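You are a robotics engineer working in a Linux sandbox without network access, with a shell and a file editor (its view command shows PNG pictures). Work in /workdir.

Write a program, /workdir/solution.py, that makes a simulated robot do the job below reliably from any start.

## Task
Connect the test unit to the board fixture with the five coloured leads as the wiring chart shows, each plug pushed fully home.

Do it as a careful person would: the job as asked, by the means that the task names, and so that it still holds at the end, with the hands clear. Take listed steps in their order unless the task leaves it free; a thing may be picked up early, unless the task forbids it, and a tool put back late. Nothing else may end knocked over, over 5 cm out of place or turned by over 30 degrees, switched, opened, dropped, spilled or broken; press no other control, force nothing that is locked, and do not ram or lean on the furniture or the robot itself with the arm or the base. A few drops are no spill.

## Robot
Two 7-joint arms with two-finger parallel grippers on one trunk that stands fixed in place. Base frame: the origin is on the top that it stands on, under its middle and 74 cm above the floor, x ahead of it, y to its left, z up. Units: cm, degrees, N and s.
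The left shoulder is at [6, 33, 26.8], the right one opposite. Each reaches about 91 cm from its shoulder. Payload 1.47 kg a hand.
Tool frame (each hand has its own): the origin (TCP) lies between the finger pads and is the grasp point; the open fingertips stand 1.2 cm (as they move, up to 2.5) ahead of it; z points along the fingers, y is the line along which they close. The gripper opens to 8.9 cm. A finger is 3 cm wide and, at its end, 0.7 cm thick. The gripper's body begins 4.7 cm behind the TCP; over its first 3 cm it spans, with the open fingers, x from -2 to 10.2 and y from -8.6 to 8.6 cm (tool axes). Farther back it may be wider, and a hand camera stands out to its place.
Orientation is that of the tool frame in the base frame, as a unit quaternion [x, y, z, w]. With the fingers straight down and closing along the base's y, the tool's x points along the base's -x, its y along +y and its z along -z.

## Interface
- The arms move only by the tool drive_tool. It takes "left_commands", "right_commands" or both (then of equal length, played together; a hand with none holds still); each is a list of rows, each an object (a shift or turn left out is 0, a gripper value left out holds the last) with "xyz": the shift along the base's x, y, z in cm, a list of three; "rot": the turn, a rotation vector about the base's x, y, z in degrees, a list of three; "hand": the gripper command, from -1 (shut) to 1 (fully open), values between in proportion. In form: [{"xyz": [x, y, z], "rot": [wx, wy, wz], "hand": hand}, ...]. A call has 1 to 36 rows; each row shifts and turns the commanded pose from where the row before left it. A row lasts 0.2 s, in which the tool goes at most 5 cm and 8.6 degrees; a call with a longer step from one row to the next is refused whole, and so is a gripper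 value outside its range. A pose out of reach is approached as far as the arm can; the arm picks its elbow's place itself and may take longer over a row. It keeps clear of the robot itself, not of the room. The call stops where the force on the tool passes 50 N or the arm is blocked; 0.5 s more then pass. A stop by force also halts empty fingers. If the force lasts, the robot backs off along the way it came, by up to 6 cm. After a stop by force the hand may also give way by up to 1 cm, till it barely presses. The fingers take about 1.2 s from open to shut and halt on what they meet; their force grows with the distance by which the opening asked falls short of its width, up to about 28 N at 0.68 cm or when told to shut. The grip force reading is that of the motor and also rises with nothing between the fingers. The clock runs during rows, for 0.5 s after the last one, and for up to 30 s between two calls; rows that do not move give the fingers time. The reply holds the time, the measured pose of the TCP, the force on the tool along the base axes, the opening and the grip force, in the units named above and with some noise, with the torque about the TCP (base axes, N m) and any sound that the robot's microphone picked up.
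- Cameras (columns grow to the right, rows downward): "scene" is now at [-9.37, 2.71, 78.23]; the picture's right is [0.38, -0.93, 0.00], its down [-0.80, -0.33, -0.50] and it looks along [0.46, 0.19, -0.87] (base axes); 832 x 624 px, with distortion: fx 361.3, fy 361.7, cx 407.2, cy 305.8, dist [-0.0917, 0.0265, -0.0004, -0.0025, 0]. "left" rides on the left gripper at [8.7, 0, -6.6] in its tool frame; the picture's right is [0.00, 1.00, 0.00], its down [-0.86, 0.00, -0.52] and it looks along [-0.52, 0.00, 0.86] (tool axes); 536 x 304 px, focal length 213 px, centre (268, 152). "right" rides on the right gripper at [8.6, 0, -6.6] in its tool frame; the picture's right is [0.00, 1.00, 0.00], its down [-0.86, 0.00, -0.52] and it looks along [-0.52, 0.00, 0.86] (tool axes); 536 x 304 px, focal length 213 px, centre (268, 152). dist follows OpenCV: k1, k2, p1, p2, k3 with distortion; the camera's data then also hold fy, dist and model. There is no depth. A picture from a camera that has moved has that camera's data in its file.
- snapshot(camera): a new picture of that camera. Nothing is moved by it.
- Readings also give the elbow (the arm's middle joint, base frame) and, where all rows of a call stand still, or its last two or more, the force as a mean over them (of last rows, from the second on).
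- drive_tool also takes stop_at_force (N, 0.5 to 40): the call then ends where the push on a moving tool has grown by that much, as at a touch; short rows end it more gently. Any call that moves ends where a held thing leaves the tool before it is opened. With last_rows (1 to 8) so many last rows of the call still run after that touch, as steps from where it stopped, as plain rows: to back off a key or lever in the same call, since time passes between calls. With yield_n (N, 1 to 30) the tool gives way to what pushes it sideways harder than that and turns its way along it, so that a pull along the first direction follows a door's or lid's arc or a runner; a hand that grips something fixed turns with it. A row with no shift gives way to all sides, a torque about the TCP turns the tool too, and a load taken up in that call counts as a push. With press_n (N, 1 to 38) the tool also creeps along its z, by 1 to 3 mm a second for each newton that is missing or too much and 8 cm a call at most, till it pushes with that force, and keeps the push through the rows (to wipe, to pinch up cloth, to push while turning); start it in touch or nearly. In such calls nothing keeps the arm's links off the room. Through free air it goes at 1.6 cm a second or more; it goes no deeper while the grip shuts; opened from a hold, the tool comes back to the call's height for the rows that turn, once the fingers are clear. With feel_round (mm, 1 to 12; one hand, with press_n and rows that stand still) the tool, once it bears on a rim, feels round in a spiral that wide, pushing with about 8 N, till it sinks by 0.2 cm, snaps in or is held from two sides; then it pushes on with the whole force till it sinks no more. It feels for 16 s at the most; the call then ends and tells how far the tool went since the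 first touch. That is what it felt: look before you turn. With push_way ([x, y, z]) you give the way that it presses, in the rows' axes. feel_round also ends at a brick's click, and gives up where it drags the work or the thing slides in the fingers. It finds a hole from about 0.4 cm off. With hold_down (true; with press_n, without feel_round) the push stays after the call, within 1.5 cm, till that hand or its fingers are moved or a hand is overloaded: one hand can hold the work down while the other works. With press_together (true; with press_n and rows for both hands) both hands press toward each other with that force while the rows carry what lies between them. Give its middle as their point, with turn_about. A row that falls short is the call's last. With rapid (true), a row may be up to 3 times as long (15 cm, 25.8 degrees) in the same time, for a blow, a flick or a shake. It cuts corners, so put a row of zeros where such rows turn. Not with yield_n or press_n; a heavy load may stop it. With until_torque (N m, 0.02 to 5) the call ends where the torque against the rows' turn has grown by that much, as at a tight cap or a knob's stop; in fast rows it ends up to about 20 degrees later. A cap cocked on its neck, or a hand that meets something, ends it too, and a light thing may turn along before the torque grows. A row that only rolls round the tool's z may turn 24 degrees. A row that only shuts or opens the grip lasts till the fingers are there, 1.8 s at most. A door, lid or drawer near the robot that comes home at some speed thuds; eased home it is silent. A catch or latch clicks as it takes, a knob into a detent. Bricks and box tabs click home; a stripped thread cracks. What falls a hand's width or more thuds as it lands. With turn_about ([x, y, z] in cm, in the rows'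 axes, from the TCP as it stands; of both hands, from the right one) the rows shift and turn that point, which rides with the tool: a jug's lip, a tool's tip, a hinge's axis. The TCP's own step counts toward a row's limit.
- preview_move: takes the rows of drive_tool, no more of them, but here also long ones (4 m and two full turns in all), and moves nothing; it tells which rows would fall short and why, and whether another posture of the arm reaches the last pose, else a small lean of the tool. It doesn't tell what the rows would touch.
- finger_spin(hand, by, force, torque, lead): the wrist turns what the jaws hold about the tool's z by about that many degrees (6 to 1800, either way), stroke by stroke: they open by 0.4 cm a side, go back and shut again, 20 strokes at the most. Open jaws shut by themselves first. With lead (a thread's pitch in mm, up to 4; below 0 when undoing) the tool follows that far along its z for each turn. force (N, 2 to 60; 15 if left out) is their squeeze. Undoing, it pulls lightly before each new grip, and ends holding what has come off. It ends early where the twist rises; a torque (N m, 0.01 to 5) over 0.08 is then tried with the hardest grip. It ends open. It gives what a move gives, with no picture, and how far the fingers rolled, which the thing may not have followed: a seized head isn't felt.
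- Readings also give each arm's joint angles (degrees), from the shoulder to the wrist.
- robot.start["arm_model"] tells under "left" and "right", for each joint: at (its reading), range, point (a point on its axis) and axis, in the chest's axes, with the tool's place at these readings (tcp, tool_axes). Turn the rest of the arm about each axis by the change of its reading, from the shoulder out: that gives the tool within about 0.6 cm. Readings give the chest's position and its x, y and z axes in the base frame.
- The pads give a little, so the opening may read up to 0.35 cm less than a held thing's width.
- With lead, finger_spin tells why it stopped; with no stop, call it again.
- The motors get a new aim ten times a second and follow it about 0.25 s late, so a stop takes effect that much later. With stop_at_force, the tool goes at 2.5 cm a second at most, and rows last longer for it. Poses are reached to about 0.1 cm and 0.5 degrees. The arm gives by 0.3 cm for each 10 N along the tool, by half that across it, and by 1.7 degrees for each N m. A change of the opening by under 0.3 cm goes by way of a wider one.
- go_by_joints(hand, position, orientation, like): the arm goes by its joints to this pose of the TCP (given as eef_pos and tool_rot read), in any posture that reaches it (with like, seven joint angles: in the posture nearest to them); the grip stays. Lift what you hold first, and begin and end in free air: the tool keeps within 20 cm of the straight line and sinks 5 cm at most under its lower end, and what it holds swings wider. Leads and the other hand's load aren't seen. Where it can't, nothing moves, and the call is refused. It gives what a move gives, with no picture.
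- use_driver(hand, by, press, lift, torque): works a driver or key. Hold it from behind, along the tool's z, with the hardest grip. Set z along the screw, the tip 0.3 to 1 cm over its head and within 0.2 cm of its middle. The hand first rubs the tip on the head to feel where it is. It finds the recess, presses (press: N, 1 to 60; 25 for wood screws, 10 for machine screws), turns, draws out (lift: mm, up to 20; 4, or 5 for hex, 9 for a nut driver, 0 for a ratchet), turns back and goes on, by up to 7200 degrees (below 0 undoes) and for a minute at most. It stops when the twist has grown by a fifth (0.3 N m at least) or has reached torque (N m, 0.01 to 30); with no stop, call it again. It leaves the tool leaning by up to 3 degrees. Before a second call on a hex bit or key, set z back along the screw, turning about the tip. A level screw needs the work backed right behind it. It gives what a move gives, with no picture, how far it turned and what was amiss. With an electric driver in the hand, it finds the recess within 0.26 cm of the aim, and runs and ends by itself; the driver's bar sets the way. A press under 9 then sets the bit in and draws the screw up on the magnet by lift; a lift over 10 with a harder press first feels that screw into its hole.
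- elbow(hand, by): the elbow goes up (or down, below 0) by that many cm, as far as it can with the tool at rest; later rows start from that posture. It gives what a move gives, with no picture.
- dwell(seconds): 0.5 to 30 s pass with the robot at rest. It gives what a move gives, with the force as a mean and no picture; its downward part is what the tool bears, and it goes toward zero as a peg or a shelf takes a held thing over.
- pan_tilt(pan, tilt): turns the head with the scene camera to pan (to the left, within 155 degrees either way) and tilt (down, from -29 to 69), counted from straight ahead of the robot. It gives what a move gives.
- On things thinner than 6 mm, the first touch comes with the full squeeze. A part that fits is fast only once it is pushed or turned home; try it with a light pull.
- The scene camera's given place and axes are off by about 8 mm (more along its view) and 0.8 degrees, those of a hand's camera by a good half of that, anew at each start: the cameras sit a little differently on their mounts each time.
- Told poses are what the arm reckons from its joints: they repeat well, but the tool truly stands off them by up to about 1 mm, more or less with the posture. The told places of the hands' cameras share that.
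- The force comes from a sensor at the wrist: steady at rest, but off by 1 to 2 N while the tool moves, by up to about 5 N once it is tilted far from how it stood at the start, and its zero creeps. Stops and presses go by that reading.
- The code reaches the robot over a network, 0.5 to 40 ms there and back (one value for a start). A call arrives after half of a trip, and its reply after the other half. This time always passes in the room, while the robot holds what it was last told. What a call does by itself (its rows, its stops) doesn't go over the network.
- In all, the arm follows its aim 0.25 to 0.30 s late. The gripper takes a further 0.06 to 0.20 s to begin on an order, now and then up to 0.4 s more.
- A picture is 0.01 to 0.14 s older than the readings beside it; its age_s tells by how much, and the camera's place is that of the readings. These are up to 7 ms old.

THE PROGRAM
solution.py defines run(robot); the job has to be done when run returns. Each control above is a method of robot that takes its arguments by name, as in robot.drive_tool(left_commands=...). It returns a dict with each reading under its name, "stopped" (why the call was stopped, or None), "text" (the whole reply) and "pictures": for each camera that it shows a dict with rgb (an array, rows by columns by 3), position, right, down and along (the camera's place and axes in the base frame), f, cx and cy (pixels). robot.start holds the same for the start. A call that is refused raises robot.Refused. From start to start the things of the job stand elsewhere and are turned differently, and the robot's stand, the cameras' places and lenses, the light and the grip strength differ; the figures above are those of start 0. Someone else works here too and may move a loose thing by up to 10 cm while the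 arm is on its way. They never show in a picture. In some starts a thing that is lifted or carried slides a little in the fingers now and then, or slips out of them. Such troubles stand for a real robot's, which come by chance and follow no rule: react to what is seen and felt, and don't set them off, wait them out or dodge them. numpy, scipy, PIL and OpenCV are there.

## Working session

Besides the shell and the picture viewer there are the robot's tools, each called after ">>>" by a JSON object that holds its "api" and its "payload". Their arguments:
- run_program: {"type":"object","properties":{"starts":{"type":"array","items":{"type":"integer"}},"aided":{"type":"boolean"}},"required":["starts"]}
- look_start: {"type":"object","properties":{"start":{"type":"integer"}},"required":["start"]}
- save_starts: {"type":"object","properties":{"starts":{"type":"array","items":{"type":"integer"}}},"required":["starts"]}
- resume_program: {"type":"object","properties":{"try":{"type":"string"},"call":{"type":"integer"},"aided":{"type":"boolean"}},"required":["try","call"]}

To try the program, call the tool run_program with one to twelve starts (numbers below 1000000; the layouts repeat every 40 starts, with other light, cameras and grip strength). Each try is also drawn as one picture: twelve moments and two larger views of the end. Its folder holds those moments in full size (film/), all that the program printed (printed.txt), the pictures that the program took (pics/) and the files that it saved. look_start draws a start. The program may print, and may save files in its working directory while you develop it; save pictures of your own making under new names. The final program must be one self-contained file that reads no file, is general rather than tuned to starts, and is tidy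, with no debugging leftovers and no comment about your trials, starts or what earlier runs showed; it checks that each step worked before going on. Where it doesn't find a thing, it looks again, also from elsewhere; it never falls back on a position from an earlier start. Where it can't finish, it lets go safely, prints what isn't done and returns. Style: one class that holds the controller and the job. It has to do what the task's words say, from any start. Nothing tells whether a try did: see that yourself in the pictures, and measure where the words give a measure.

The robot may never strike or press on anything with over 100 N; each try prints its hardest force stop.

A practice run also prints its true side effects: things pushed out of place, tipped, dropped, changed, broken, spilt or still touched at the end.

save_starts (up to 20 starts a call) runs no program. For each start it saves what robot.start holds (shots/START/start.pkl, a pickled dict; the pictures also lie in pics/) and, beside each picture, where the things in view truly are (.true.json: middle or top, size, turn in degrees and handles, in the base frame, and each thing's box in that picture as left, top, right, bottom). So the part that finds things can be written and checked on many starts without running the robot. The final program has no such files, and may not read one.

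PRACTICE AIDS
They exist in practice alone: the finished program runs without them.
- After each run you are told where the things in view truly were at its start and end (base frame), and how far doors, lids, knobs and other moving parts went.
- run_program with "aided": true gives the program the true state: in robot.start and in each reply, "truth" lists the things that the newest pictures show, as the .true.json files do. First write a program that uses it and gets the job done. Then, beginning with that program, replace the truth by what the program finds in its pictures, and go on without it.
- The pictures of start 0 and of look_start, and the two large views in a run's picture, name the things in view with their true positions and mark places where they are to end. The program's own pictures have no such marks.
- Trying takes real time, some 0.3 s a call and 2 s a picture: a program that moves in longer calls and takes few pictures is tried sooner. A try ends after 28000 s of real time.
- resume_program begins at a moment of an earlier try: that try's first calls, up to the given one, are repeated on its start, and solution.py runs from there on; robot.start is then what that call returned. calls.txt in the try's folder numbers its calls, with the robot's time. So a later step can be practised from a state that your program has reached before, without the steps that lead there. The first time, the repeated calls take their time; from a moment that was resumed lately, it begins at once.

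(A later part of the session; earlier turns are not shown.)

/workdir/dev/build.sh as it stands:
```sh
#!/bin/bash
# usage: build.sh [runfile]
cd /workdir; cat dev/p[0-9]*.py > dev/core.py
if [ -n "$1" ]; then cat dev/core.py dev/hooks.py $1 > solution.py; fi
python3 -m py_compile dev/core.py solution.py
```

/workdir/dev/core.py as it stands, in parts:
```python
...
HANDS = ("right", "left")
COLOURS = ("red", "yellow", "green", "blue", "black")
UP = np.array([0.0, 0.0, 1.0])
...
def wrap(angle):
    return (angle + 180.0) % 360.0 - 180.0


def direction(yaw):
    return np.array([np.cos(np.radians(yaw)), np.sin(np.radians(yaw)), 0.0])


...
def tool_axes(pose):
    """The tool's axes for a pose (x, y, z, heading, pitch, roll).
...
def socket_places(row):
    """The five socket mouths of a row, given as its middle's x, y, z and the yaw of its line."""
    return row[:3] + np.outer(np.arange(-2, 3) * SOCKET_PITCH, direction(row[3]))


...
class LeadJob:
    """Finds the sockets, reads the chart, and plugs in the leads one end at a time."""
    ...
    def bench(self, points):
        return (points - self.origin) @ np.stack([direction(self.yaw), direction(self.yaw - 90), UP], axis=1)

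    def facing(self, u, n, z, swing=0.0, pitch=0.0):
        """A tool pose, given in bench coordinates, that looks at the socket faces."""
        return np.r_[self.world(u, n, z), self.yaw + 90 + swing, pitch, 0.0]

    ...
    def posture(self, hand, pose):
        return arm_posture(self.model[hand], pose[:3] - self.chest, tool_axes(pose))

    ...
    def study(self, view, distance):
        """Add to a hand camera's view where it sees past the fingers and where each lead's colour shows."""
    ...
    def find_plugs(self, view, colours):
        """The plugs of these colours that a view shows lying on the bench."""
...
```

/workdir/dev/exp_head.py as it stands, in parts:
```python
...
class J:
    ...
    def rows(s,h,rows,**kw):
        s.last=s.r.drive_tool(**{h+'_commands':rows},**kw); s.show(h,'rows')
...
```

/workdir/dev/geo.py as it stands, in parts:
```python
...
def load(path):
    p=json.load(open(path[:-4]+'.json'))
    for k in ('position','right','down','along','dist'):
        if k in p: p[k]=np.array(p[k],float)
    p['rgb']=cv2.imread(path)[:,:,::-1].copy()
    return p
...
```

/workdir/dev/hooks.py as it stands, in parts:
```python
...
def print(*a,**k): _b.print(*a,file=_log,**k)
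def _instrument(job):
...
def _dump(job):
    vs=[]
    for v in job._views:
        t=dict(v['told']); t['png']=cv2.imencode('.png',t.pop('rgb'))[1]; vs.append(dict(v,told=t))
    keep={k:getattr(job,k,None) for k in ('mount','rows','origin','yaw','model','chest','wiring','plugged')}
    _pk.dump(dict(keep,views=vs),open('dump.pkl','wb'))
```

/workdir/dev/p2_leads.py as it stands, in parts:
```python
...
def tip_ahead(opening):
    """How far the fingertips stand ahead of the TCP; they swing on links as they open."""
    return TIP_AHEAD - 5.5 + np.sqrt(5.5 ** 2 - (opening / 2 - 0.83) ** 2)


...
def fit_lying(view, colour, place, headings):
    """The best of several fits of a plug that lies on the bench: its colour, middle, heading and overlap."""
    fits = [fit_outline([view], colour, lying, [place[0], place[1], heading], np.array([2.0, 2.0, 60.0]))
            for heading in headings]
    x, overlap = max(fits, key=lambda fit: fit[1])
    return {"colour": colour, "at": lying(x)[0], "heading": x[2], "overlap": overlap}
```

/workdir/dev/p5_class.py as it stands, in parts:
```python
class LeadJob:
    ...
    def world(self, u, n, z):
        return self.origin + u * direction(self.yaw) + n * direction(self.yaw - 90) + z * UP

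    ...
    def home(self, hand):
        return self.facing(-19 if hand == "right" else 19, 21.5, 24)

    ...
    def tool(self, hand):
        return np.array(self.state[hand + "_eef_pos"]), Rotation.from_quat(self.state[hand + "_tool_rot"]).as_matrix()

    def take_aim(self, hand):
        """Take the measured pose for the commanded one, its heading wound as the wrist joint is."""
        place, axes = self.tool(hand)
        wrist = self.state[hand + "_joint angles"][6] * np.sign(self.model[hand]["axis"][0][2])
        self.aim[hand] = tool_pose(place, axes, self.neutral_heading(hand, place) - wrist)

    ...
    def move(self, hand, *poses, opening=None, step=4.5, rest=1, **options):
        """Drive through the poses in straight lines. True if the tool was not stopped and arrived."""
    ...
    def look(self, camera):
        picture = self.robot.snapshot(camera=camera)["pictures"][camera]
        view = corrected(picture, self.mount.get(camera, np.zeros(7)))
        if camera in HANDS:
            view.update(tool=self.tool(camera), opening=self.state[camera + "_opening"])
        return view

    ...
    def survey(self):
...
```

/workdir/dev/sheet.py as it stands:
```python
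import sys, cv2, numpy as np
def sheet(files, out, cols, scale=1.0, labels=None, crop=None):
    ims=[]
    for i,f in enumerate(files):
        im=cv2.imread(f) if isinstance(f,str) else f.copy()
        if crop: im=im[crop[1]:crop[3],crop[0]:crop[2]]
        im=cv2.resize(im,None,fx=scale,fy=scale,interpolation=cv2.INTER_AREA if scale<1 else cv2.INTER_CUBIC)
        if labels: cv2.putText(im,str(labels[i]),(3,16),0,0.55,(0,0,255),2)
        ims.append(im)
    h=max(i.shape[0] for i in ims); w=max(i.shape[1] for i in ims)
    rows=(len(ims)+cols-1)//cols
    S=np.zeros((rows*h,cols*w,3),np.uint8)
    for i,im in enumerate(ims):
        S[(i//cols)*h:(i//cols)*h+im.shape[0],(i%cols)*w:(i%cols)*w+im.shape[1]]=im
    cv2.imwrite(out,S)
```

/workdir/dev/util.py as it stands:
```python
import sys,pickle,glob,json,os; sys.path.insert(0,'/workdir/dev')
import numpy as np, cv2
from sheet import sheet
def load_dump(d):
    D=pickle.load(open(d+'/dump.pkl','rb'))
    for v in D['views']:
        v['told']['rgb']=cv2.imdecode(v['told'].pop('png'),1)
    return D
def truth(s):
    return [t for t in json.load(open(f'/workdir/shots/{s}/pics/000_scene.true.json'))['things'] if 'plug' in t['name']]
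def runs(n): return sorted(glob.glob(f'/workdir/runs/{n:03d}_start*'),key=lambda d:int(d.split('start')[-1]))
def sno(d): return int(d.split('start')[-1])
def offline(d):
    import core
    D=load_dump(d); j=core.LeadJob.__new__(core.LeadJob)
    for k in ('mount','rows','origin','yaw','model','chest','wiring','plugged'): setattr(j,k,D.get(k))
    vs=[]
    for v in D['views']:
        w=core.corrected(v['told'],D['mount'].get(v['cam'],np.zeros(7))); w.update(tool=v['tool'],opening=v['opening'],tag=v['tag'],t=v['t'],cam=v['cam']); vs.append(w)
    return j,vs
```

View /workdir/view/a.png

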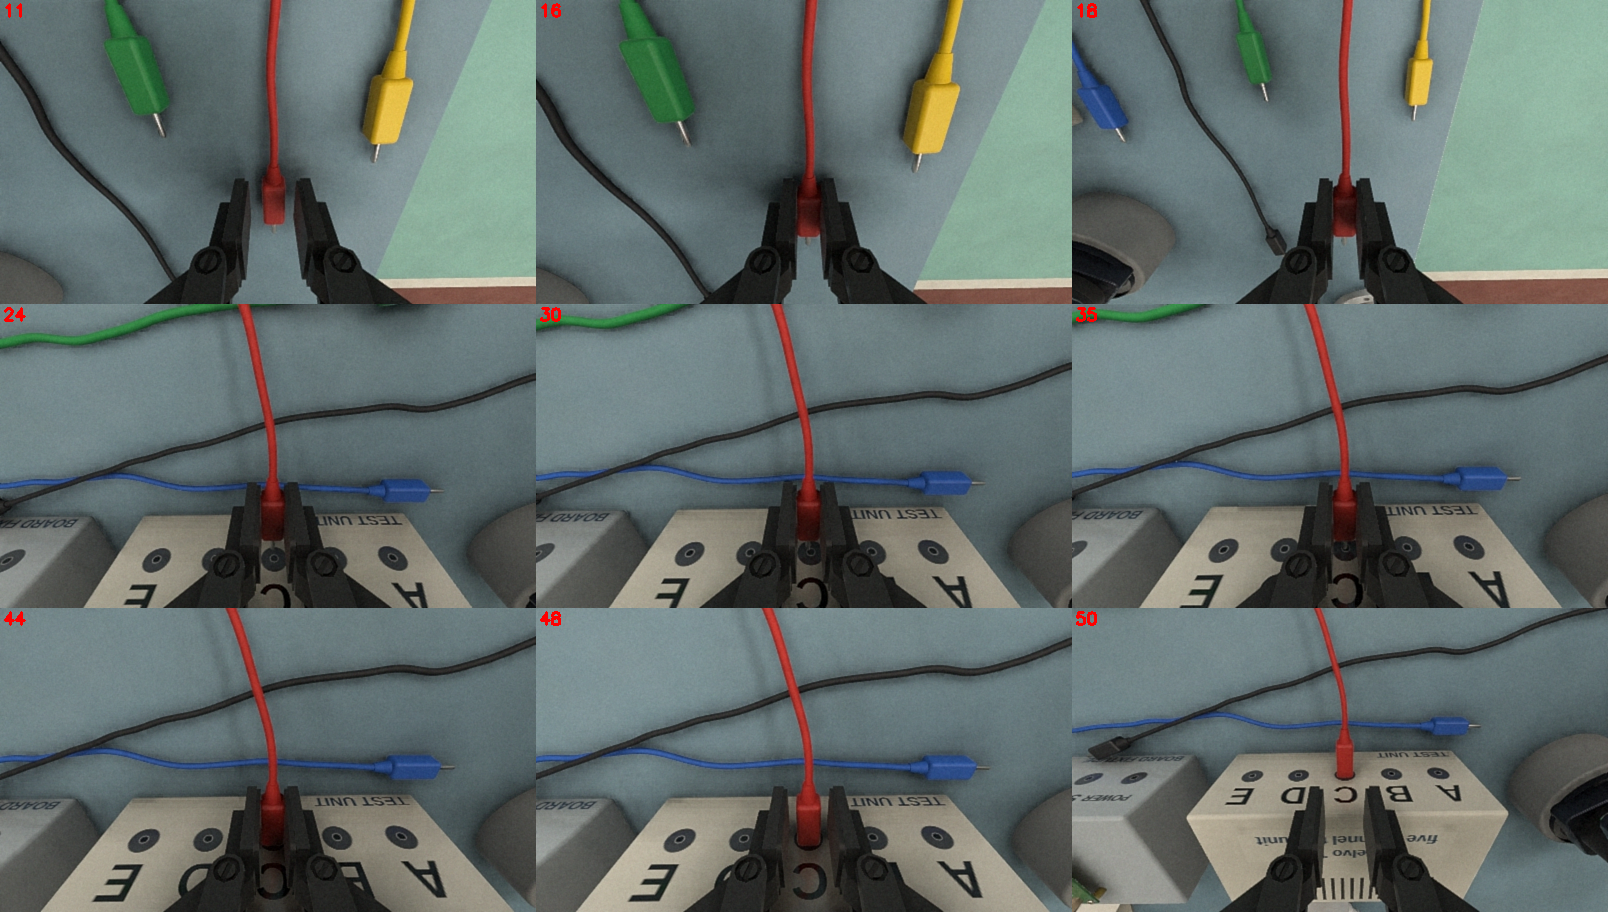

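```bash
cd /workdir/dev && cat > t5.py <<'EOF'
from util import *
from core import *
class R: pass
def job_for(s):
    st=pickle.load(open(f'/workdir/shots/{s}/start.pkl','rb')); r=R(); r.start=st; j=LeadJob(r)
    th=json.load(open(f'/workdir/shots/{s}/pics/000_scene.true.json'))['things']
    return j,th
if __name__=='__main__':
    j,th=job_for(3)
    for t in th:
        if 'plug' not in t['name'] and 'lead' not in t['name']: print(t)
    for d in runs(7)+runs(8):
        j,vs=offline(d); s=sno(d)
        line=[]
        for hand in HANDS:
            line.append(hand[0]+':'+''.join('.' if j.posture(hand,j.facing(u,2.0,6.05)) is not None else 'X' for u in (-20.1,-16.3,-12.5,-8.7,-4.9,4.9,8.7,12.5,16.3,20.1)))
        tr=truth(s); out=[]
        for t in tr:
            b=j.bench(np.array(t['centre'])); hd=j.yaw+(180 if b[0]<0 else 0)
            f=''
            for hand in HANDS:
                f+=hand[0]+''.join('.' if all(j.posture(hand,np.r_[t['centre'][:2],z,hd,p,0]) is not None for z in (2.7,10)) else 'X' for p in (0,15))
            if (b[0]<0 and f[1]=='X') or (b[0]>0 and f[4]=='X'): out.append(f"{b[:2].round()}{f}")
        print(s,j.bench(np.zeros(3))[:2].round(),line,out)
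EOF
python3 t5.py
```

```text
{'name': 'wiring chart', 'centre': [44.0, 70.7, 13.3], 'size': [42.0, 19.3, 26.5], 'yaw': 35.0, 'tilt': 0, 'foot_top_z': [0.0, 26.5], 'box': [11, 105, 184, 253]}
0 [-45.  -3.] ['r:......XXXX', 'l:..........'] []
5 [-35.  -4.] ['r:........XX', 'l:..........'] ['[-37.  12.]rX.l..']
10 [-30.  -3.] ['r:.........X', 'l:..........'] ['[-32.  26.]rX.l..', '[-36.  20.]rXXl..', '[-36.   6.]rX.l..']
1 [-45.  -3.] ['r:.....XXXXX', 'l:..........'] []
2 [-35.  -4.] ['r:........XX', 'l:..........'] []
3 [-35.  -3.] ['r:........XX', 'l:..........'] ['[-35.  25.]rX.l..']
4 [-40.  -4.] ['r:.......XXX', 'l:..........'] []
6 [-35.  -4.] ['r:........XX', 'l:..........'] ['[-38.  17.]rX.l..']
7 [-35.  -3.] ['r:........XX', 'l:..........'] []
8 [-45.  -4.] ['r:.....XXXXX', 'l:..........'] []
9 [-35.  -3.] ['r:........XX', 'l:..........'] ['[-33.  16.]rX.l..']
11 [-35.  -3.] ['r:........XX', 'l:..........'] ['[-34.  20.]rX.l..']
12 [-35.  -4.] ['r:........XX', 'l:..........'] []
13 [-40.  -3.] ['r:.......XXX', 'l:..........'] []
14 [-35.  -4.] ['r:........XX', 'l:..........'] []
```

```bash
cd /workdir/dev && python3 - <<'EOF'
s=open('p5_class.py').read()
s=s.replace("return self.facing(-19 if hand == \"right\" else 19, 21.5, 24)","return self.facing(-21 if hand == \"right\" else 21, 18.5, 24)")
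open('p5_class.py','w').write(s)
EOF
cat > exp2.py <<'EOF'
import os
def short(s): return ' | '.join(x for x in s['text'].split('\n') if not any(k in x for k in ('eef_pos','tool_rot','joint angles','elbow','chest','head pan','left_','t: ')))[:700]
def closeup(job,hand,plug):
    pose=np.r_[plug['at'][:2],11,plug['heading'],0,0]
    job.move(hand,np.r_[job.aim[hand][:2],18,job.aim[hand][3:]],pose+[0,0,7,0,0,0],pose,opening=2.6,rest=2)
    v=job.study(job.look(hand),19)
    p=fit_lying(v,plug['colour'],plug['at'],[plug['heading']]); print('closeup',p['colour'],job.bench(p['at']).round(2),round(wrap(p['heading']-job.yaw),1),round(p['overlap'],2))
    return p
def run(robot):
    job=LeadJob(robot); _instrument(job)
    print(os.getcwd())
    try:
        job.survey()
        plugs={}
        for h in HANDS:
            v=job.study(job.look(h),33)
            plugs[h]=[p for p in job.find_plugs(v,COLOURS) if (job.bench(p['at'])[0]<0)==(h=='right') and -2<job.bench(p['at'])[1]<28]
            print(h,[(p['colour'],job.bench(p['at'])[:2].round(1).tolist(),round(p['overlap'],2)) for p in plugs[h]])
        r=robot.preview_move(right_commands=[{'xyz':(job.world(-45,0,3)-job.aim['right'][:3]).tolist()},{'xyz':[0,0,10]}]); print(r.keys(),r['text'])
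        r=robot.preview_move(right_commands=[{'xyz':[0,0,10]}]); print(r.keys(),r['text'])
        low=[(h,p) for h in HANDS for p in plugs[h] if job.bench(p['at'])[1]<5.5 and abs(job.bench(p['at'])[0])<27]
        if abs(robot.start['right_eef_pos'][0]-46.21)<0.1 or job.bench(np.zeros(3))[0]<-42:
            for h,p in low:
                u,n,_=job.bench(p['at'])
                job.move(h,job.facing(u,6,14),opening=0,rest=2)
                v=job.study(job.look(h),22); p=fit_lying(v,p['colour'],p['at'],[p['heading']]); u,n,_=job.bench(p['at']); print('slide',p['colour'],u,n,p['overlap'])
                n0=max(n,1.85)
                job.move(h,job.facing(u,n0,14),job.facing(u,n0,5.0),rest=2)
                job.move(h,job.facing(u,n0,2.7),step=0.15,stop_at_force=2.5); print(short(job.state))
                z=job.aim[h][2]; job.look(h)
                job.move(h,job.facing(u,n0+9,z),step=0.6,press_n=4); print(short(job.state))
                job.take_aim(h); job.look(h)
                job.move(h,job.aim[h]+[0,0,9,0,0,0],rest=2); job.look(h)
                job.move(h,job.home(h),opening=8.9)
            job.look('left'); job.look('right')
        else:
            h='right'
            p=[p for p in plugs[h] if p['colour']=='red'][0]
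            p=closeup(job,h,p)
            g=np.r_[(p['at']-0.5*direction(p['heading']))[:2],2.7,p['heading'],0,0]
            job.move(h,g+[0,0,3,0,0,0],g,step=2,rest=2); job.look(h)
            job.move(h,g,opening=0,rest=2); job.look(h)
            job.move(h,g+[0,0,6.5,0,0,0],rest=2); job.look(h)
            row=job.rows[h][0]; sock=socket_places(row)[2]; inw=direction(row[3]+90); al=direction(row[3])
            def pose(gap,du=0,dz=0,pitch=0):
                q=np.r_[0,0,0,row[3]+90,pitch,0]; A=tool_axes(q)
                q[:3]=sock-inw*gap+al*du+UP*dz-A@np.array([-3.4,0,2.05]); return q
            job.move(h,pose(6,0,3),rest=2); job.look(h)
            for du,dz,pitch,mode in ((0,0,0,'plain'),(0,0,0,'feel'),(0,.3,0,'plain'),(.3,0,0,'plain'),(0,-.4,0,'feel'),(0,0,10,'feel'),(0,0,-10,'feel'),(0,.6,0,'feel')):
                print('TEST',du,dz,pitch,mode)
                job.move(h,pose(1.5,du,dz,pitch),pose(.6,du,dz,pitch),step=1.5,rest=2); job.look(h)
                if mode=='plain': job.move(h,pose(-1.9,du,dz,pitch),step=.1,stop_at_force=18)
                else:
                    job.state=robot.drive_tool(right_commands=[{}]*5,press_n=18,feel_round=6,push_way=inw.tolist()); job.take_aim(h)
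                P,A=job.tool(h); tip=P+A@np.array([-3.4,0,2.05])-sock
                print('  tip in/along/up',round(tip@inw,2),round(tip@al,2),round(tip[2],2),job.state['t'],short(job.state)); job.look(h)
                job.take_aim(h); a=job.aim[h].copy()
                job.move(h,a,rest=3)
                job.move(h,a-np.r_[inw*.25,0,0,0],rest=3)
                job.move(h,a-np.r_[inw*.5,0,0,0],rest=3)
                job.move(h,a-np.r_[inw*2.4,0,0,0],step=.3,rest=3)
    except Exception:
        print(_tb.format_exc())
    finally:
        _dump(job)
EOF
./build.sh dev/exp2.py
```

```text
(no output)
```

>>> {"api": "run_program", "payload": {"starts": [0,1,5]}}

```text
start 0: the program ran to its end; ended at 63 s after 52 calls; force stops 0; side effects: none; picture: runs/009_start0/film.png
truly, at the start (base frame, cm): yellow test lead middle [55.5, 23.8, 0.4]; yellow plug middle [41.7, 4.3, 0.7], turned 128.0 degrees; yellow plug middle [68.1, 44.3, 0.7], turned 60.0 degrees; red test lead middle [45.9, 12.0, 0.3]; red plug middle [30.0, -6.1, 0.7], turned 46.0 degrees; red plug middle [62.2, 29.8, 0.7], turned 31.0 degrees; green test lead middle [28.2, 21.0, 0.3]; green plug middle [9.6, 5.5, 0.7], turned 41.0 degrees; green plug middle [47.1, 36.0, 0.7], turned 33.0 degrees; black test lead middle [40.4, 33.0, 0.4]; black plug middle [25.4, 14.3, 0.7], turned 61.0 degrees; black plug middle [57.3, 50.2, 0.7], turned 39.0 degrees; blue test lead middle [37.9, 11.0, 0.3]; blue plug middle [23.1, -8.2, 0.7], turned 25.0 degrees; blue plug middle [52.7, 30.2, 0.7], turned 55.0 degrees
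truly, at the end (base frame, cm): yellow test lead middle [55.5, 23.8, 0.4]; yellow plug middle [41.7, 4.3, 0.7], turned 128.0 degrees; yellow plug middle [68.1, 44.3, 0.7], turned 60.0 degrees; red test lead middle [45.9, 12.0, 0.3]; red plug middle [30.0, -6.1, 0.7], turned 46.0 degrees; red plug middle [62.2, 29.8, 0.7], turned 31.0 degrees; green test lead middle [28.4, 20.8, 0.3]; green plug middle [9.6, 5.6, 0.7], turned 17.0 degrees; green plug middle [48.1, 34.9, 0.7], turned -3.0 degrees; black test lead middle [40.7, 32.6, 0.4]; black plug middle [26.3, 13.4, 0.7], turned 84.0 degrees; black plug middle [57.3, 50.2, 0.7], turned 9.0 degrees; blue test lead middle [38.3, 10.7, 0.3]; blue plug middle [23.1, -8.2, 0.7], turned -2.0 degrees; blue plug middle [54.9, 28.1, 0.7], turned 119.0 degrees

start 1: the program ran to its end; ended at 49 s after 42 calls; force stops 0; side effects: none; picture: runs/009_start1/film.png
truly, at the start (base frame, cm): yellow test lead middle [47.6, 9.2, 0.3]; yellow plug middle [29.4, -5.0, 0.7], turned 71.0 degrees; yellow plug middle [65.0, 24.9, 0.7], turned 61.0 degrees; red test lead middle [40.6, 6.3, 0.4]; red plug middle [20.6, -7.2, 0.7], turned -10.0 degrees; red plug middle [60.6, 19.7, 0.7], turned 77.0 degrees; green test lead middle [42.8, 34.4, 0.3]; green plug middle [25.6, 17.5, 0.7], turned 14.0 degrees; green plug middle [60.6, 50.7, 0.7], turned -16.0 degrees; black test lead middle [35.7, 21.8, 0.3]; black plug middle [15.0, 9.2, 0.7], turned -9.0 degrees; black plug middle [55.7, 35.2, 0.7], turned 55.0 degrees; blue test lead middle [42.9, 29.3, 0.5]; blue plug middle [27.4, 11.5, 0.7], turned -85.0 degrees; blue plug middle [54.4, 50.3, 0.7], turned 50.0 degrees; wiring chart middle [50.4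, 79.0, 13.3], turned 32.0 degrees
truly, at the end (base frame, cm): yellow test lead middle [47.6, 9.2, 0.3]; yellow plug middle [29.4, -5.0, 0.7], turned 71.0 degrees; yellow plug middle [65.0, 24.9, 0.7], turned 61.0 degrees; red test lead middle [40.6, 6.3, 0.4]; red plug middle [20.6, -7.2, 0.7], turned -10.0 degrees; red plug middle [60.6, 19.7, 0.7], turned 77.0 degrees; green test lead middle [43.0, 34.3, 0.3]; green plug middle [26.2, 16.9, 0.7], turned 24.0 degrees; green plug middle [60.6, 50.7, 0.7], turned 33.0 degrees; black test lead middle [35.8, 21.5, 0.3]; black plug middle [15.0, 9.2, 0.7], turned 148.0 degrees; black plug middle [55.8, 35.2, 0.7], turned -136.0 degrees; blue test lead middle [42.6, 29.0, 0.5]; blue plug middle [30.5, 8.0, 0.7], turned -120.0 degrees; blue plug middle [54.3, 50.2, 0.7], turned 19.0 degrees

start 5: the program ran to its end; ended at 76 s after 62 calls; force stops 0; side effects: none; picture: runs/009_start5/film.png
truly, at the start (base frame, cm): yellow test lead middle [46.7, 7.7, 0.3]; yellow plug middle [30.3, -10.0, 0.7], turned 90.0 degrees; yellow plug middle [63.1, 25.5, 0.7], turned 31.0 degrees; red test lead middle [39.9, 6.9, 0.3]; red plug middle [22.8, -10.2, 0.7], turned 40.0 degrees; red plug middle [57.1, 23.9, 0.7], turned 5.0 degrees; green test lead middle [39.7, 17.2, 0.3]; green plug middle [24.0, -1.2, 0.7], turned 37.0 degrees; green plug middle [55.4, 35.6, 0.7], turned 48.0 degrees; black test lead middle [22.7, 7.3, 0.4]; black plug middle [9.6, -13.0, 0.7], turned 167.0 degrees; black plug middle [34.8, 28.3, 0.7], turned 63.0 degrees; blue test lead middle [31.1, 21.6, 0.3]; blue plug middle [13.6, 4.9, 0.7], turned 11.0 degrees; blue plug middle [48.4, 38.5, 0.7], turned 10.0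 degrees
truly, at the end (base frame, cm): yellow test lead middle [46.7, 7.7, 0.3]; yellow plug middle [30.3, -10.0, 0.7], turned 90.0 degrees; yellow plug middle [63.1, 25.5, 0.7], turned 31.0 degrees; red test lead middle [39.9, 6.9, 0.3]; red plug middle [22.8, -10.2, 0.7], turned 40.0 degrees; red plug middle [57.1, 23.9, 0.7], turned 5.0 degrees; green test lead middle [40.3, 16.8, 0.3]; green plug middle [24.0, -1.1, 0.7], turned 42.0 degrees; green plug middle [58.3, 32.8, 0.7], turned -137.0 degrees; black test lead middle [22.8, 7.3, 0.3]; black plug middle [9.6, -13.0, 0.7], turned 62.0 degrees; black plug middle [35.2, 28.0, 0.7], turned 60.0 degrees; blue test lead middle [31.4, 21.2, 0.3]; blue plug middle [14.6, 3.8, 0.7], turned -43.0 degrees; blue plug middle [49.1, 37.7, 0.7], turned -43.0 degrees
```

```bash
cd /workdir && sed -n '/^right \[/,$p' runs/009_start0/log.txt | cut -c1-420 | head -60
```

```text
right [('red', [-27.8, 21.9], 0.85), ('yellow', [-12.2, 22.8], 0.79), ('green', [-34.0, -0.7], 0.79), ('blue', [-34.3, 18.5], 0.84), ('black', [-16.8, 4.2], 0.72)]
left [('red', [19.7, 19.4], 0.78), ('yellow', [34.2, 13.3], 0.8), ('green', [13.4, 4.2], 0.77), ('blue', [13.2, 12.5], 0.74), ('black', [30.6, 1.7], 0.76)]
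dict_keys(['stopped', 'text', 'right hand would fall short', 'pictures']) right hand would fall short: row 1, 2 (row 1: the arm would meet the robot's body; short by 5.6 cm and 0.0 degrees; no clear posture reaches the last pose from here; it does with the tool turned by [-11.0, 11.0, 0.0] degrees about the base axes)
dict_keys(['stopped', 'text', 'every row is in reach', 'pictures']) every row is in reach
  [38.3] r ->[-16.71   6.01  14.  ] h0 e[0.04 0.03 0.  ] F[0.05, 0.54, -0.16] o0.0 q[ 60  13   6 116  -2  51 112]   
slide black -16.75134696267497 4.200319437311057 0.6269800064804567
  [40.0] r ->[-16.68   4.22   4.99] h0 e[ 0.06  0.04 -0.01] F[0.18, 0.43, -0.44] o0.0 q[ 62  23   6 118  -4  39 115]   
  [42.9] r ->[-16.68   4.23   3.68] h-0 e[0.07 0.04 0.98] F[-0.1, -0.1, 0.5] o0.0 q[ 62  25   6 118  -4  37 116] NOT-ARRIVED stopped in row 12 (right hand): the force on the tool changed by as much as was asked; the 
right_wrist_force: [-0.1, -0.1, 0.5] | right_torque: [-0.01, -0.01, 0.01] | right_opening: 0.0 | right_finger_force: 22.9 | right joints allow a turn about the tool's z of: [100.0, -330.0] | stopped in row 12 (right hand): the force on the tool changed by as much as was asked; the commanded pose now lies on the row's line, as far along as the tool got
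  [46.6] r ->[-16.82  13.27   2.39] h-0 e[ 0.   -0.1  -1.29] F[-0.7, -0.7, 2.2] o0.0 q[ 54  22   4 125  -3  33 105] NOT-ARRIVED  
right_wrist_force: [-0.7, -0.7, 2.2] | right_torque: [-0.04, 0.02, 0.0] | right_opening: 0.0 | right_finger_force: 23.2 | right joints allow a turn about the tool's z of: [110.0, -320.0]
  [48.0] r ->[-16.82  13.21  11.38] h-0 e[-0.04  0.04 -0.01] F[0.01, -0.21, 0.58] o0.0 q[ 53  11   5 123  -1  45 104]   
  [49.6] r ->[-20.97  18.51  23.97] h0 e[ 0.03  0.01 -0.03] F[0.1, -0.1, 0.0] o8.89 q[ 49  -7   3 123   0  64  96]   
  [51.4] l ->[13.39  5.87 14.03] h0 e[-0.1   0.08  0.03] F[-0.51, 0.11, -0.22] o0.0 q[  2  -3  -4 136  -1  47 -47]   
slide green 13.380242351530324 4.219711288130298 0.7160550230686027
  [53.0] l ->[13.36  4.11  5.02] h0 e[-0.09  0.06  0.02] F[0.16, -0.09, -0.56] o0.0 q[  1   7  -4 142   0  30 -49]   
  [55.9] l ->[13.39  4.15  3.72] h0 e[-0.04  0.06  1.02] F[-0.4, -0.2, 0.6] o0.0 q[  0   9  -4 142   1  28 -49] NOT-ARRIVED stopped in row 12 (left hand): the force on the tool changed by as much as was asked; the  
right_wrist_force: [0.2, 0.0, -0.1] | right_torque: [-0.02, 0.01, 0.01] | right_opening: 8.89 | right_finger_force: 0.1 | left joints allow a turn about the tool's z of: [130.0, -270.0] | stopped in row 12 (left hand): the force on the tool changed by as much as was asked; the commanded pose now lies on the row's line, as far along as the tool got
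  [59.9] l ->[13.42 13.2   2.44] h0 e[ 0.02  0.04 -1.28] F[-1.4, 1.1, 3.3] o0.0 q[  6  21  -1 128   1  31 -41] NOT-ARRIVED  
right_wrist_force: [0.1, -0.1, 0.1] | right_torque: [0.0, 0.0, 0.0] | right_opening: 8.89 | right_finger_force: 0.0 | left joints allow a turn about the tool's z of: [180.0, -250.0]
  [61.3] l ->[13.44 13.16 11.28] h0 e[-0.02  0.04 -0.16] F[-0.63, -0.33, 0.32] o0.0 q[  6   9  -1 126   0  45 -41]   
  [62.9] l ->[20.93 18.49 23.8 ] h0 e[-0.05 -0.04 -0.2 ] F[-0.2, 0.1, -0.3] o8.89 q[  4  17  -2  93   1  69 -44]   
```

```bash
cd /workdir && for s in 1 5; do sed -n '/^right \[/,$p' runs/009_start$s/log.txt | grep -v '^right_wrist\|dict_keys' | cut -c1-110 | grep -v 'o8.89\| 1[14]\.[0-9 ]*\] h'; done; cd dev; python3 -c "
from util import *
j,vs=offline('/workdir/runs/009_start0'); j1,v1=offline('/workdir/runs/009_start1')
ims=[v['rgb'][:,:,::-1] for v in vs[-10:-2]+v1[-6:-2]]
sheet(ims,'/workdir/view/a.png',4,1.5,crop=(110,90,430,304))
"
```

```text
right [('red', [-35.4, 16.1], 0.77), ('yellow', [-27.6, 20.9], 0.78), ('green', [-14.2, 2.3], 0.81), ('blue', 
left [('red', [11.5, 25.4], 0.89), ('yellow', [18.4, 24.8], 0.87), ('green', [33.5, 3.5], 0.8), ('blue', [28.7
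  [37.8] r ->[-14.3    5.99  13.91] h0 e[-0.08 -0.06 -0.09] F[0.06, 0.6, 0.14] o0.0 q[ 57  17   9 111  -3  52 
slide green -14.202758432127158 2.275752116877129 0.778901716960251
  [39.4] r ->[-14.22   2.24   4.97] h0 e[-0.04  0.01 -0.03] F[0.07, 0.35, 0.09] o0.0 q[ 62  28   7 111  -5  42
  [42.3] r ->[-14.22   2.24   3.66] h0 e[-0.04  0.01  0.96] F[-0.1, -0.5, 1.0] o0.0 q[ 62  30   6 111  -5  40 
  [46.2] r ->[-14.24  11.3    2.78] h0 e[-0.01 -0.04 -0.88] F[-0.7, 1.1, 3.9] o0.0 q[ 54  26   5 118  -4  36 1
  [49.2] r ->[-20.99  18.52  23.87] h0 e[ 0.02 -0.01 -0.13] F[-0.1, -0.1, 0.2] o8.21 q[ 48  -7   4 123   0  64
right [('red', [-25.9, 19.8], 0.87), ('yellow', [-20.5, 24.9], 0.79), ('green', [-18.7, 14.2], 0.77), ('blue',
left [('red', [22.0, 20.0], 0.83), ('yellow', [27.5, 23.1], 0.81), ('green', [29.0, 10.5], 0.82), ('blue', [26
  [37.8] r ->[-21.55   5.95  13.99] h0 e[-0.04  0.04 -0.01] F[-0.03, 0.34, -0.45] o0.0 q[ 52 -12  22 144   6  
slide blue -21.536483046743456 2.5761779726690963 0.7224439989051356
  [39.5] r ->[-21.55   2.58   4.97] h0 e[-0.01 -0.01 -0.03] F[0.25, 0.16, -0.85] o0.0 q[ 52   5  26 145  -5  3
  [42.4] r ->[-21.5    2.58   3.69] h0 e[0.03 0.02 0.99] F[0.1, -0.7, 0.2] o0.0 q[ 52   8  26 146  -8  28 129]
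  [46.2] r ->[-21.6   11.55   2.4 ] h0 e[-0.06 -0.02 -1.29] F[-1.1, -1.1, 5.1] o0.0 q[ 44   4  21 154  -4  22 
  [49.3] r ->[-21.01  18.54  23.78] h0 e[ 0.02 -0.03 -0.22] F[0.3, -0.2, -0.6] o8.88 q[ 40 -28  12 141   6  66
  [51.1] l ->[26.16  5.88 13.98] h0 e[-0.08  0.09 -0.02] F[0.07, 0.44, -0.08] o0.0 q[  5   1 -10 131   1  48 -
slide blue 26.149999999999263 3.4500000000000344 0.7782583242224724
  [52.8] l ->[26.13  3.32  4.99] h0 e[-0.1   0.08 -0.01] F[0.7, 0.18, -0.48] o0.0 q[  3  10 -10 138   4  32 -5
  [55.7] l ->[26.16  3.35  3.7 ] h0 e[-0.06  0.07  1.  ] F[0.2, 0.0, 0.8] o0.0 q[  3  12 -10 138   4  30 -55] 
  [59.7] l ->[26.15 12.41  2.8 ] h0 e[-0.02  0.03 -0.9 ] F[-1.1, 0.6, 3.8] o0.0 q[  8  22  -6 125   5  33 -47]
  [62.8] l ->[20.96 18.51 23.91] h0 e[-0.02 -0.03 -0.09] F[0.2, 0.0, 0.2] o8.88 q[ 13   5  -3 110   0  65 -35]
  [64.8] l ->[ 9.02  5.96 13.88] h0 e[-0.05  0.01 -0.12] F[-0.21, 0.09, 0.16] o0.0 q[ 15 -20   0 153   0  47 -
slide black 9.051118652128466 0.9000011782053502 0.6255593876173955
  [66.5] l ->[8.96 1.85 4.86] h0 e[-0.06 -0.06 -0.14] F[0.99, 0.08, -0.23] o0.0 q[ 14 -12  -3 165  -1  27 -33]
  [69.2] l ->[8.99 1.89 3.72] h-0 e[-0.01 -0.07  1.02] F[-0.2, 0.1, 0.9] o0.0 q[ 14  -8  -3 165  -1  24 -33] N
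  [73.1] l ->[ 9.1  10.87  2.42] h-0 e[ 0.05  0.02 -1.3 ] F[-1.3, 1.7, 4.2] o0.0 q[ 17   7   1 149  -1  24 -26
  [76.4] l ->[21.01 18.49 23.9 ] h0 e[ 0.    0.02 -0.1 ] F[0.0, 0.0, 0.4] o8.88 q[ 13   5  -3 109   0  66 -35]
```

View /workdir/view/a.png

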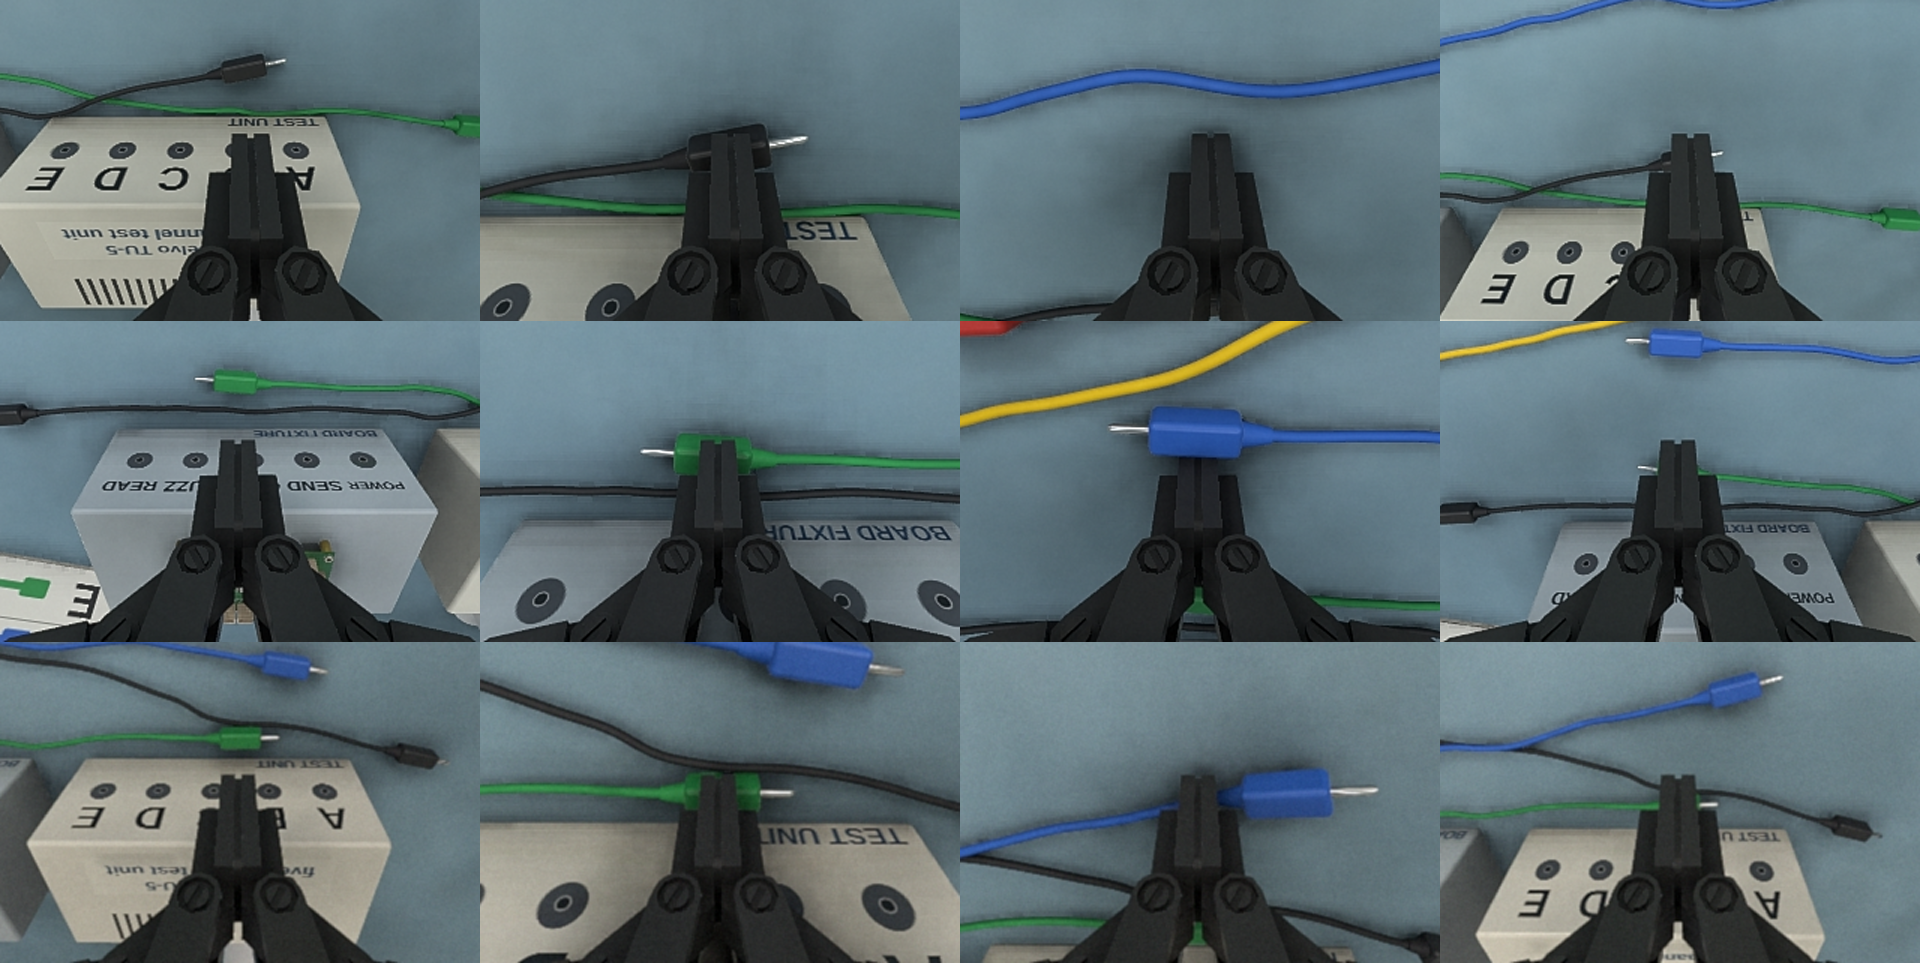

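```bash
cd /workdir && head -1 runs/009_start5/log.txt; cd dev; python3 - <<'EOF'
import pickle,numpy as np
for s in (0,1,2,4,5,6,8,9):
    st=pickle.load(open(f'/workdir/shots/{s}/start.pkl','rb')); print(s,st['right_eef_pos'],st['left_eef_pos'])
EOF
```

```text
/workdir/runs/009_start5
0 [46.21, -1.33, 32.88] [39.88, 39.12, 33.83]
1 [46.27, 1.52, 32.6] [38.9, 50.94, 30.87]
2 [46.32, 1.5, 35.39] [37.7, 40.19, 29.87]
4 [53.25, 1.08, 27.65] [40.87, 40.52, 34.59]
5 [46.15, -3.38, 27.28] [35.56, 29.66, 32.18]
6 [39.0, -3.64, 29.6] [45.81, 37.87, 27.29]
8 [38.94, 4.09, 34.81] [43.79, 47.69, 34.87]
9 [46.23, -2.0, 27.6] [37.12, 44.98, 32.88]
```

```bash
cd /workdir/dev && python3 - <<'EOF'
s=open('exp2.py').read()
a=s.index("        r=robot.preview_move"); b=s.index("        else:\n            h='right'")
new='''        S=int(os.getcwd().split('start')[-1])
        low=[(h,p) for h in HANDS for p in plugs[h] if job.bench(p['at'])[1]<5.5 and abs(job.bench(p['at'])[0])<29]
        if S!=7:
            for k,(h,p) in enumerate(low):
                u,n,_=job.bench(p['at']); mode={0:'a',1:'b',5:'c',8:'b',9:'a',2:'c'}[S]
                job.move(h,job.facing(u,7,14),opening=0 if mode!='c' else 4.6,rest=2)
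                v=job.study(job.look(h),22); p=fit_lying(v,p['colour'],p['at'],[p['heading']]); u,n,_=job.bench(p['at']); print('slide',mode,p['colour'],round(u,2),round(n,2),round(p['overlap'],2))
                n0=max(n-.5,1.75) if mode!='c' else max(n,1.75)
                job.move(h,job.facing(u,n0,14),job.facing(u,n0,5.0),rest=2)
                if mode=='c':
                    z=tip_ahead(3.0)+1.0
                    job.move(h,job.facing(u,n0,z),step=.5,rest=2); job.look(h)
                    job.move(h,job.aim[h],opening=2.4,rest=3); job.look(h)
                    job.move(h,job.facing(u,n0+7,z+.3),step=1,rest=2); job.look(h)
                    job.move(h,job.aim[h],opening=4.6,rest=3)
                else:
                    job.move(h,job.facing(u,n0,2.7),step=0.15,stop_at_force=2.5)
                    z=job.aim[h][2]-{'a':.2,'b':.45}[mode]
                    job.move(h,job.facing(u,n0,z),rest=3); job.look(h)
                    for d in (1,2,3,7): job.move(h,job.facing(u,n0+d,z),step=0.5,rest=0); job.look(h) if d in(2,7) else 0
                job.move(h,job.aim[h]+[0,0,9,0,0,0],rest=2)
                job.move(h,job.home(h),opening=8.9)
                v=job.study(job.look(h),33); print('after',[job.bench(q['at'])[:2].round(1).tolist() for q in job.find_plugs(v,[p['colour']])])
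'''
s=s[:a]+new+s[b:]
s=s.replace("p=[p for p in plugs[h] if p['colour']=='red'][0]","p=[p for p in plugs[h] if p['colour']=='yellow'][0]")
open('exp2.py','w').write(s)
EOF
./build.sh dev/exp2.py
```

```text
(no output)
```

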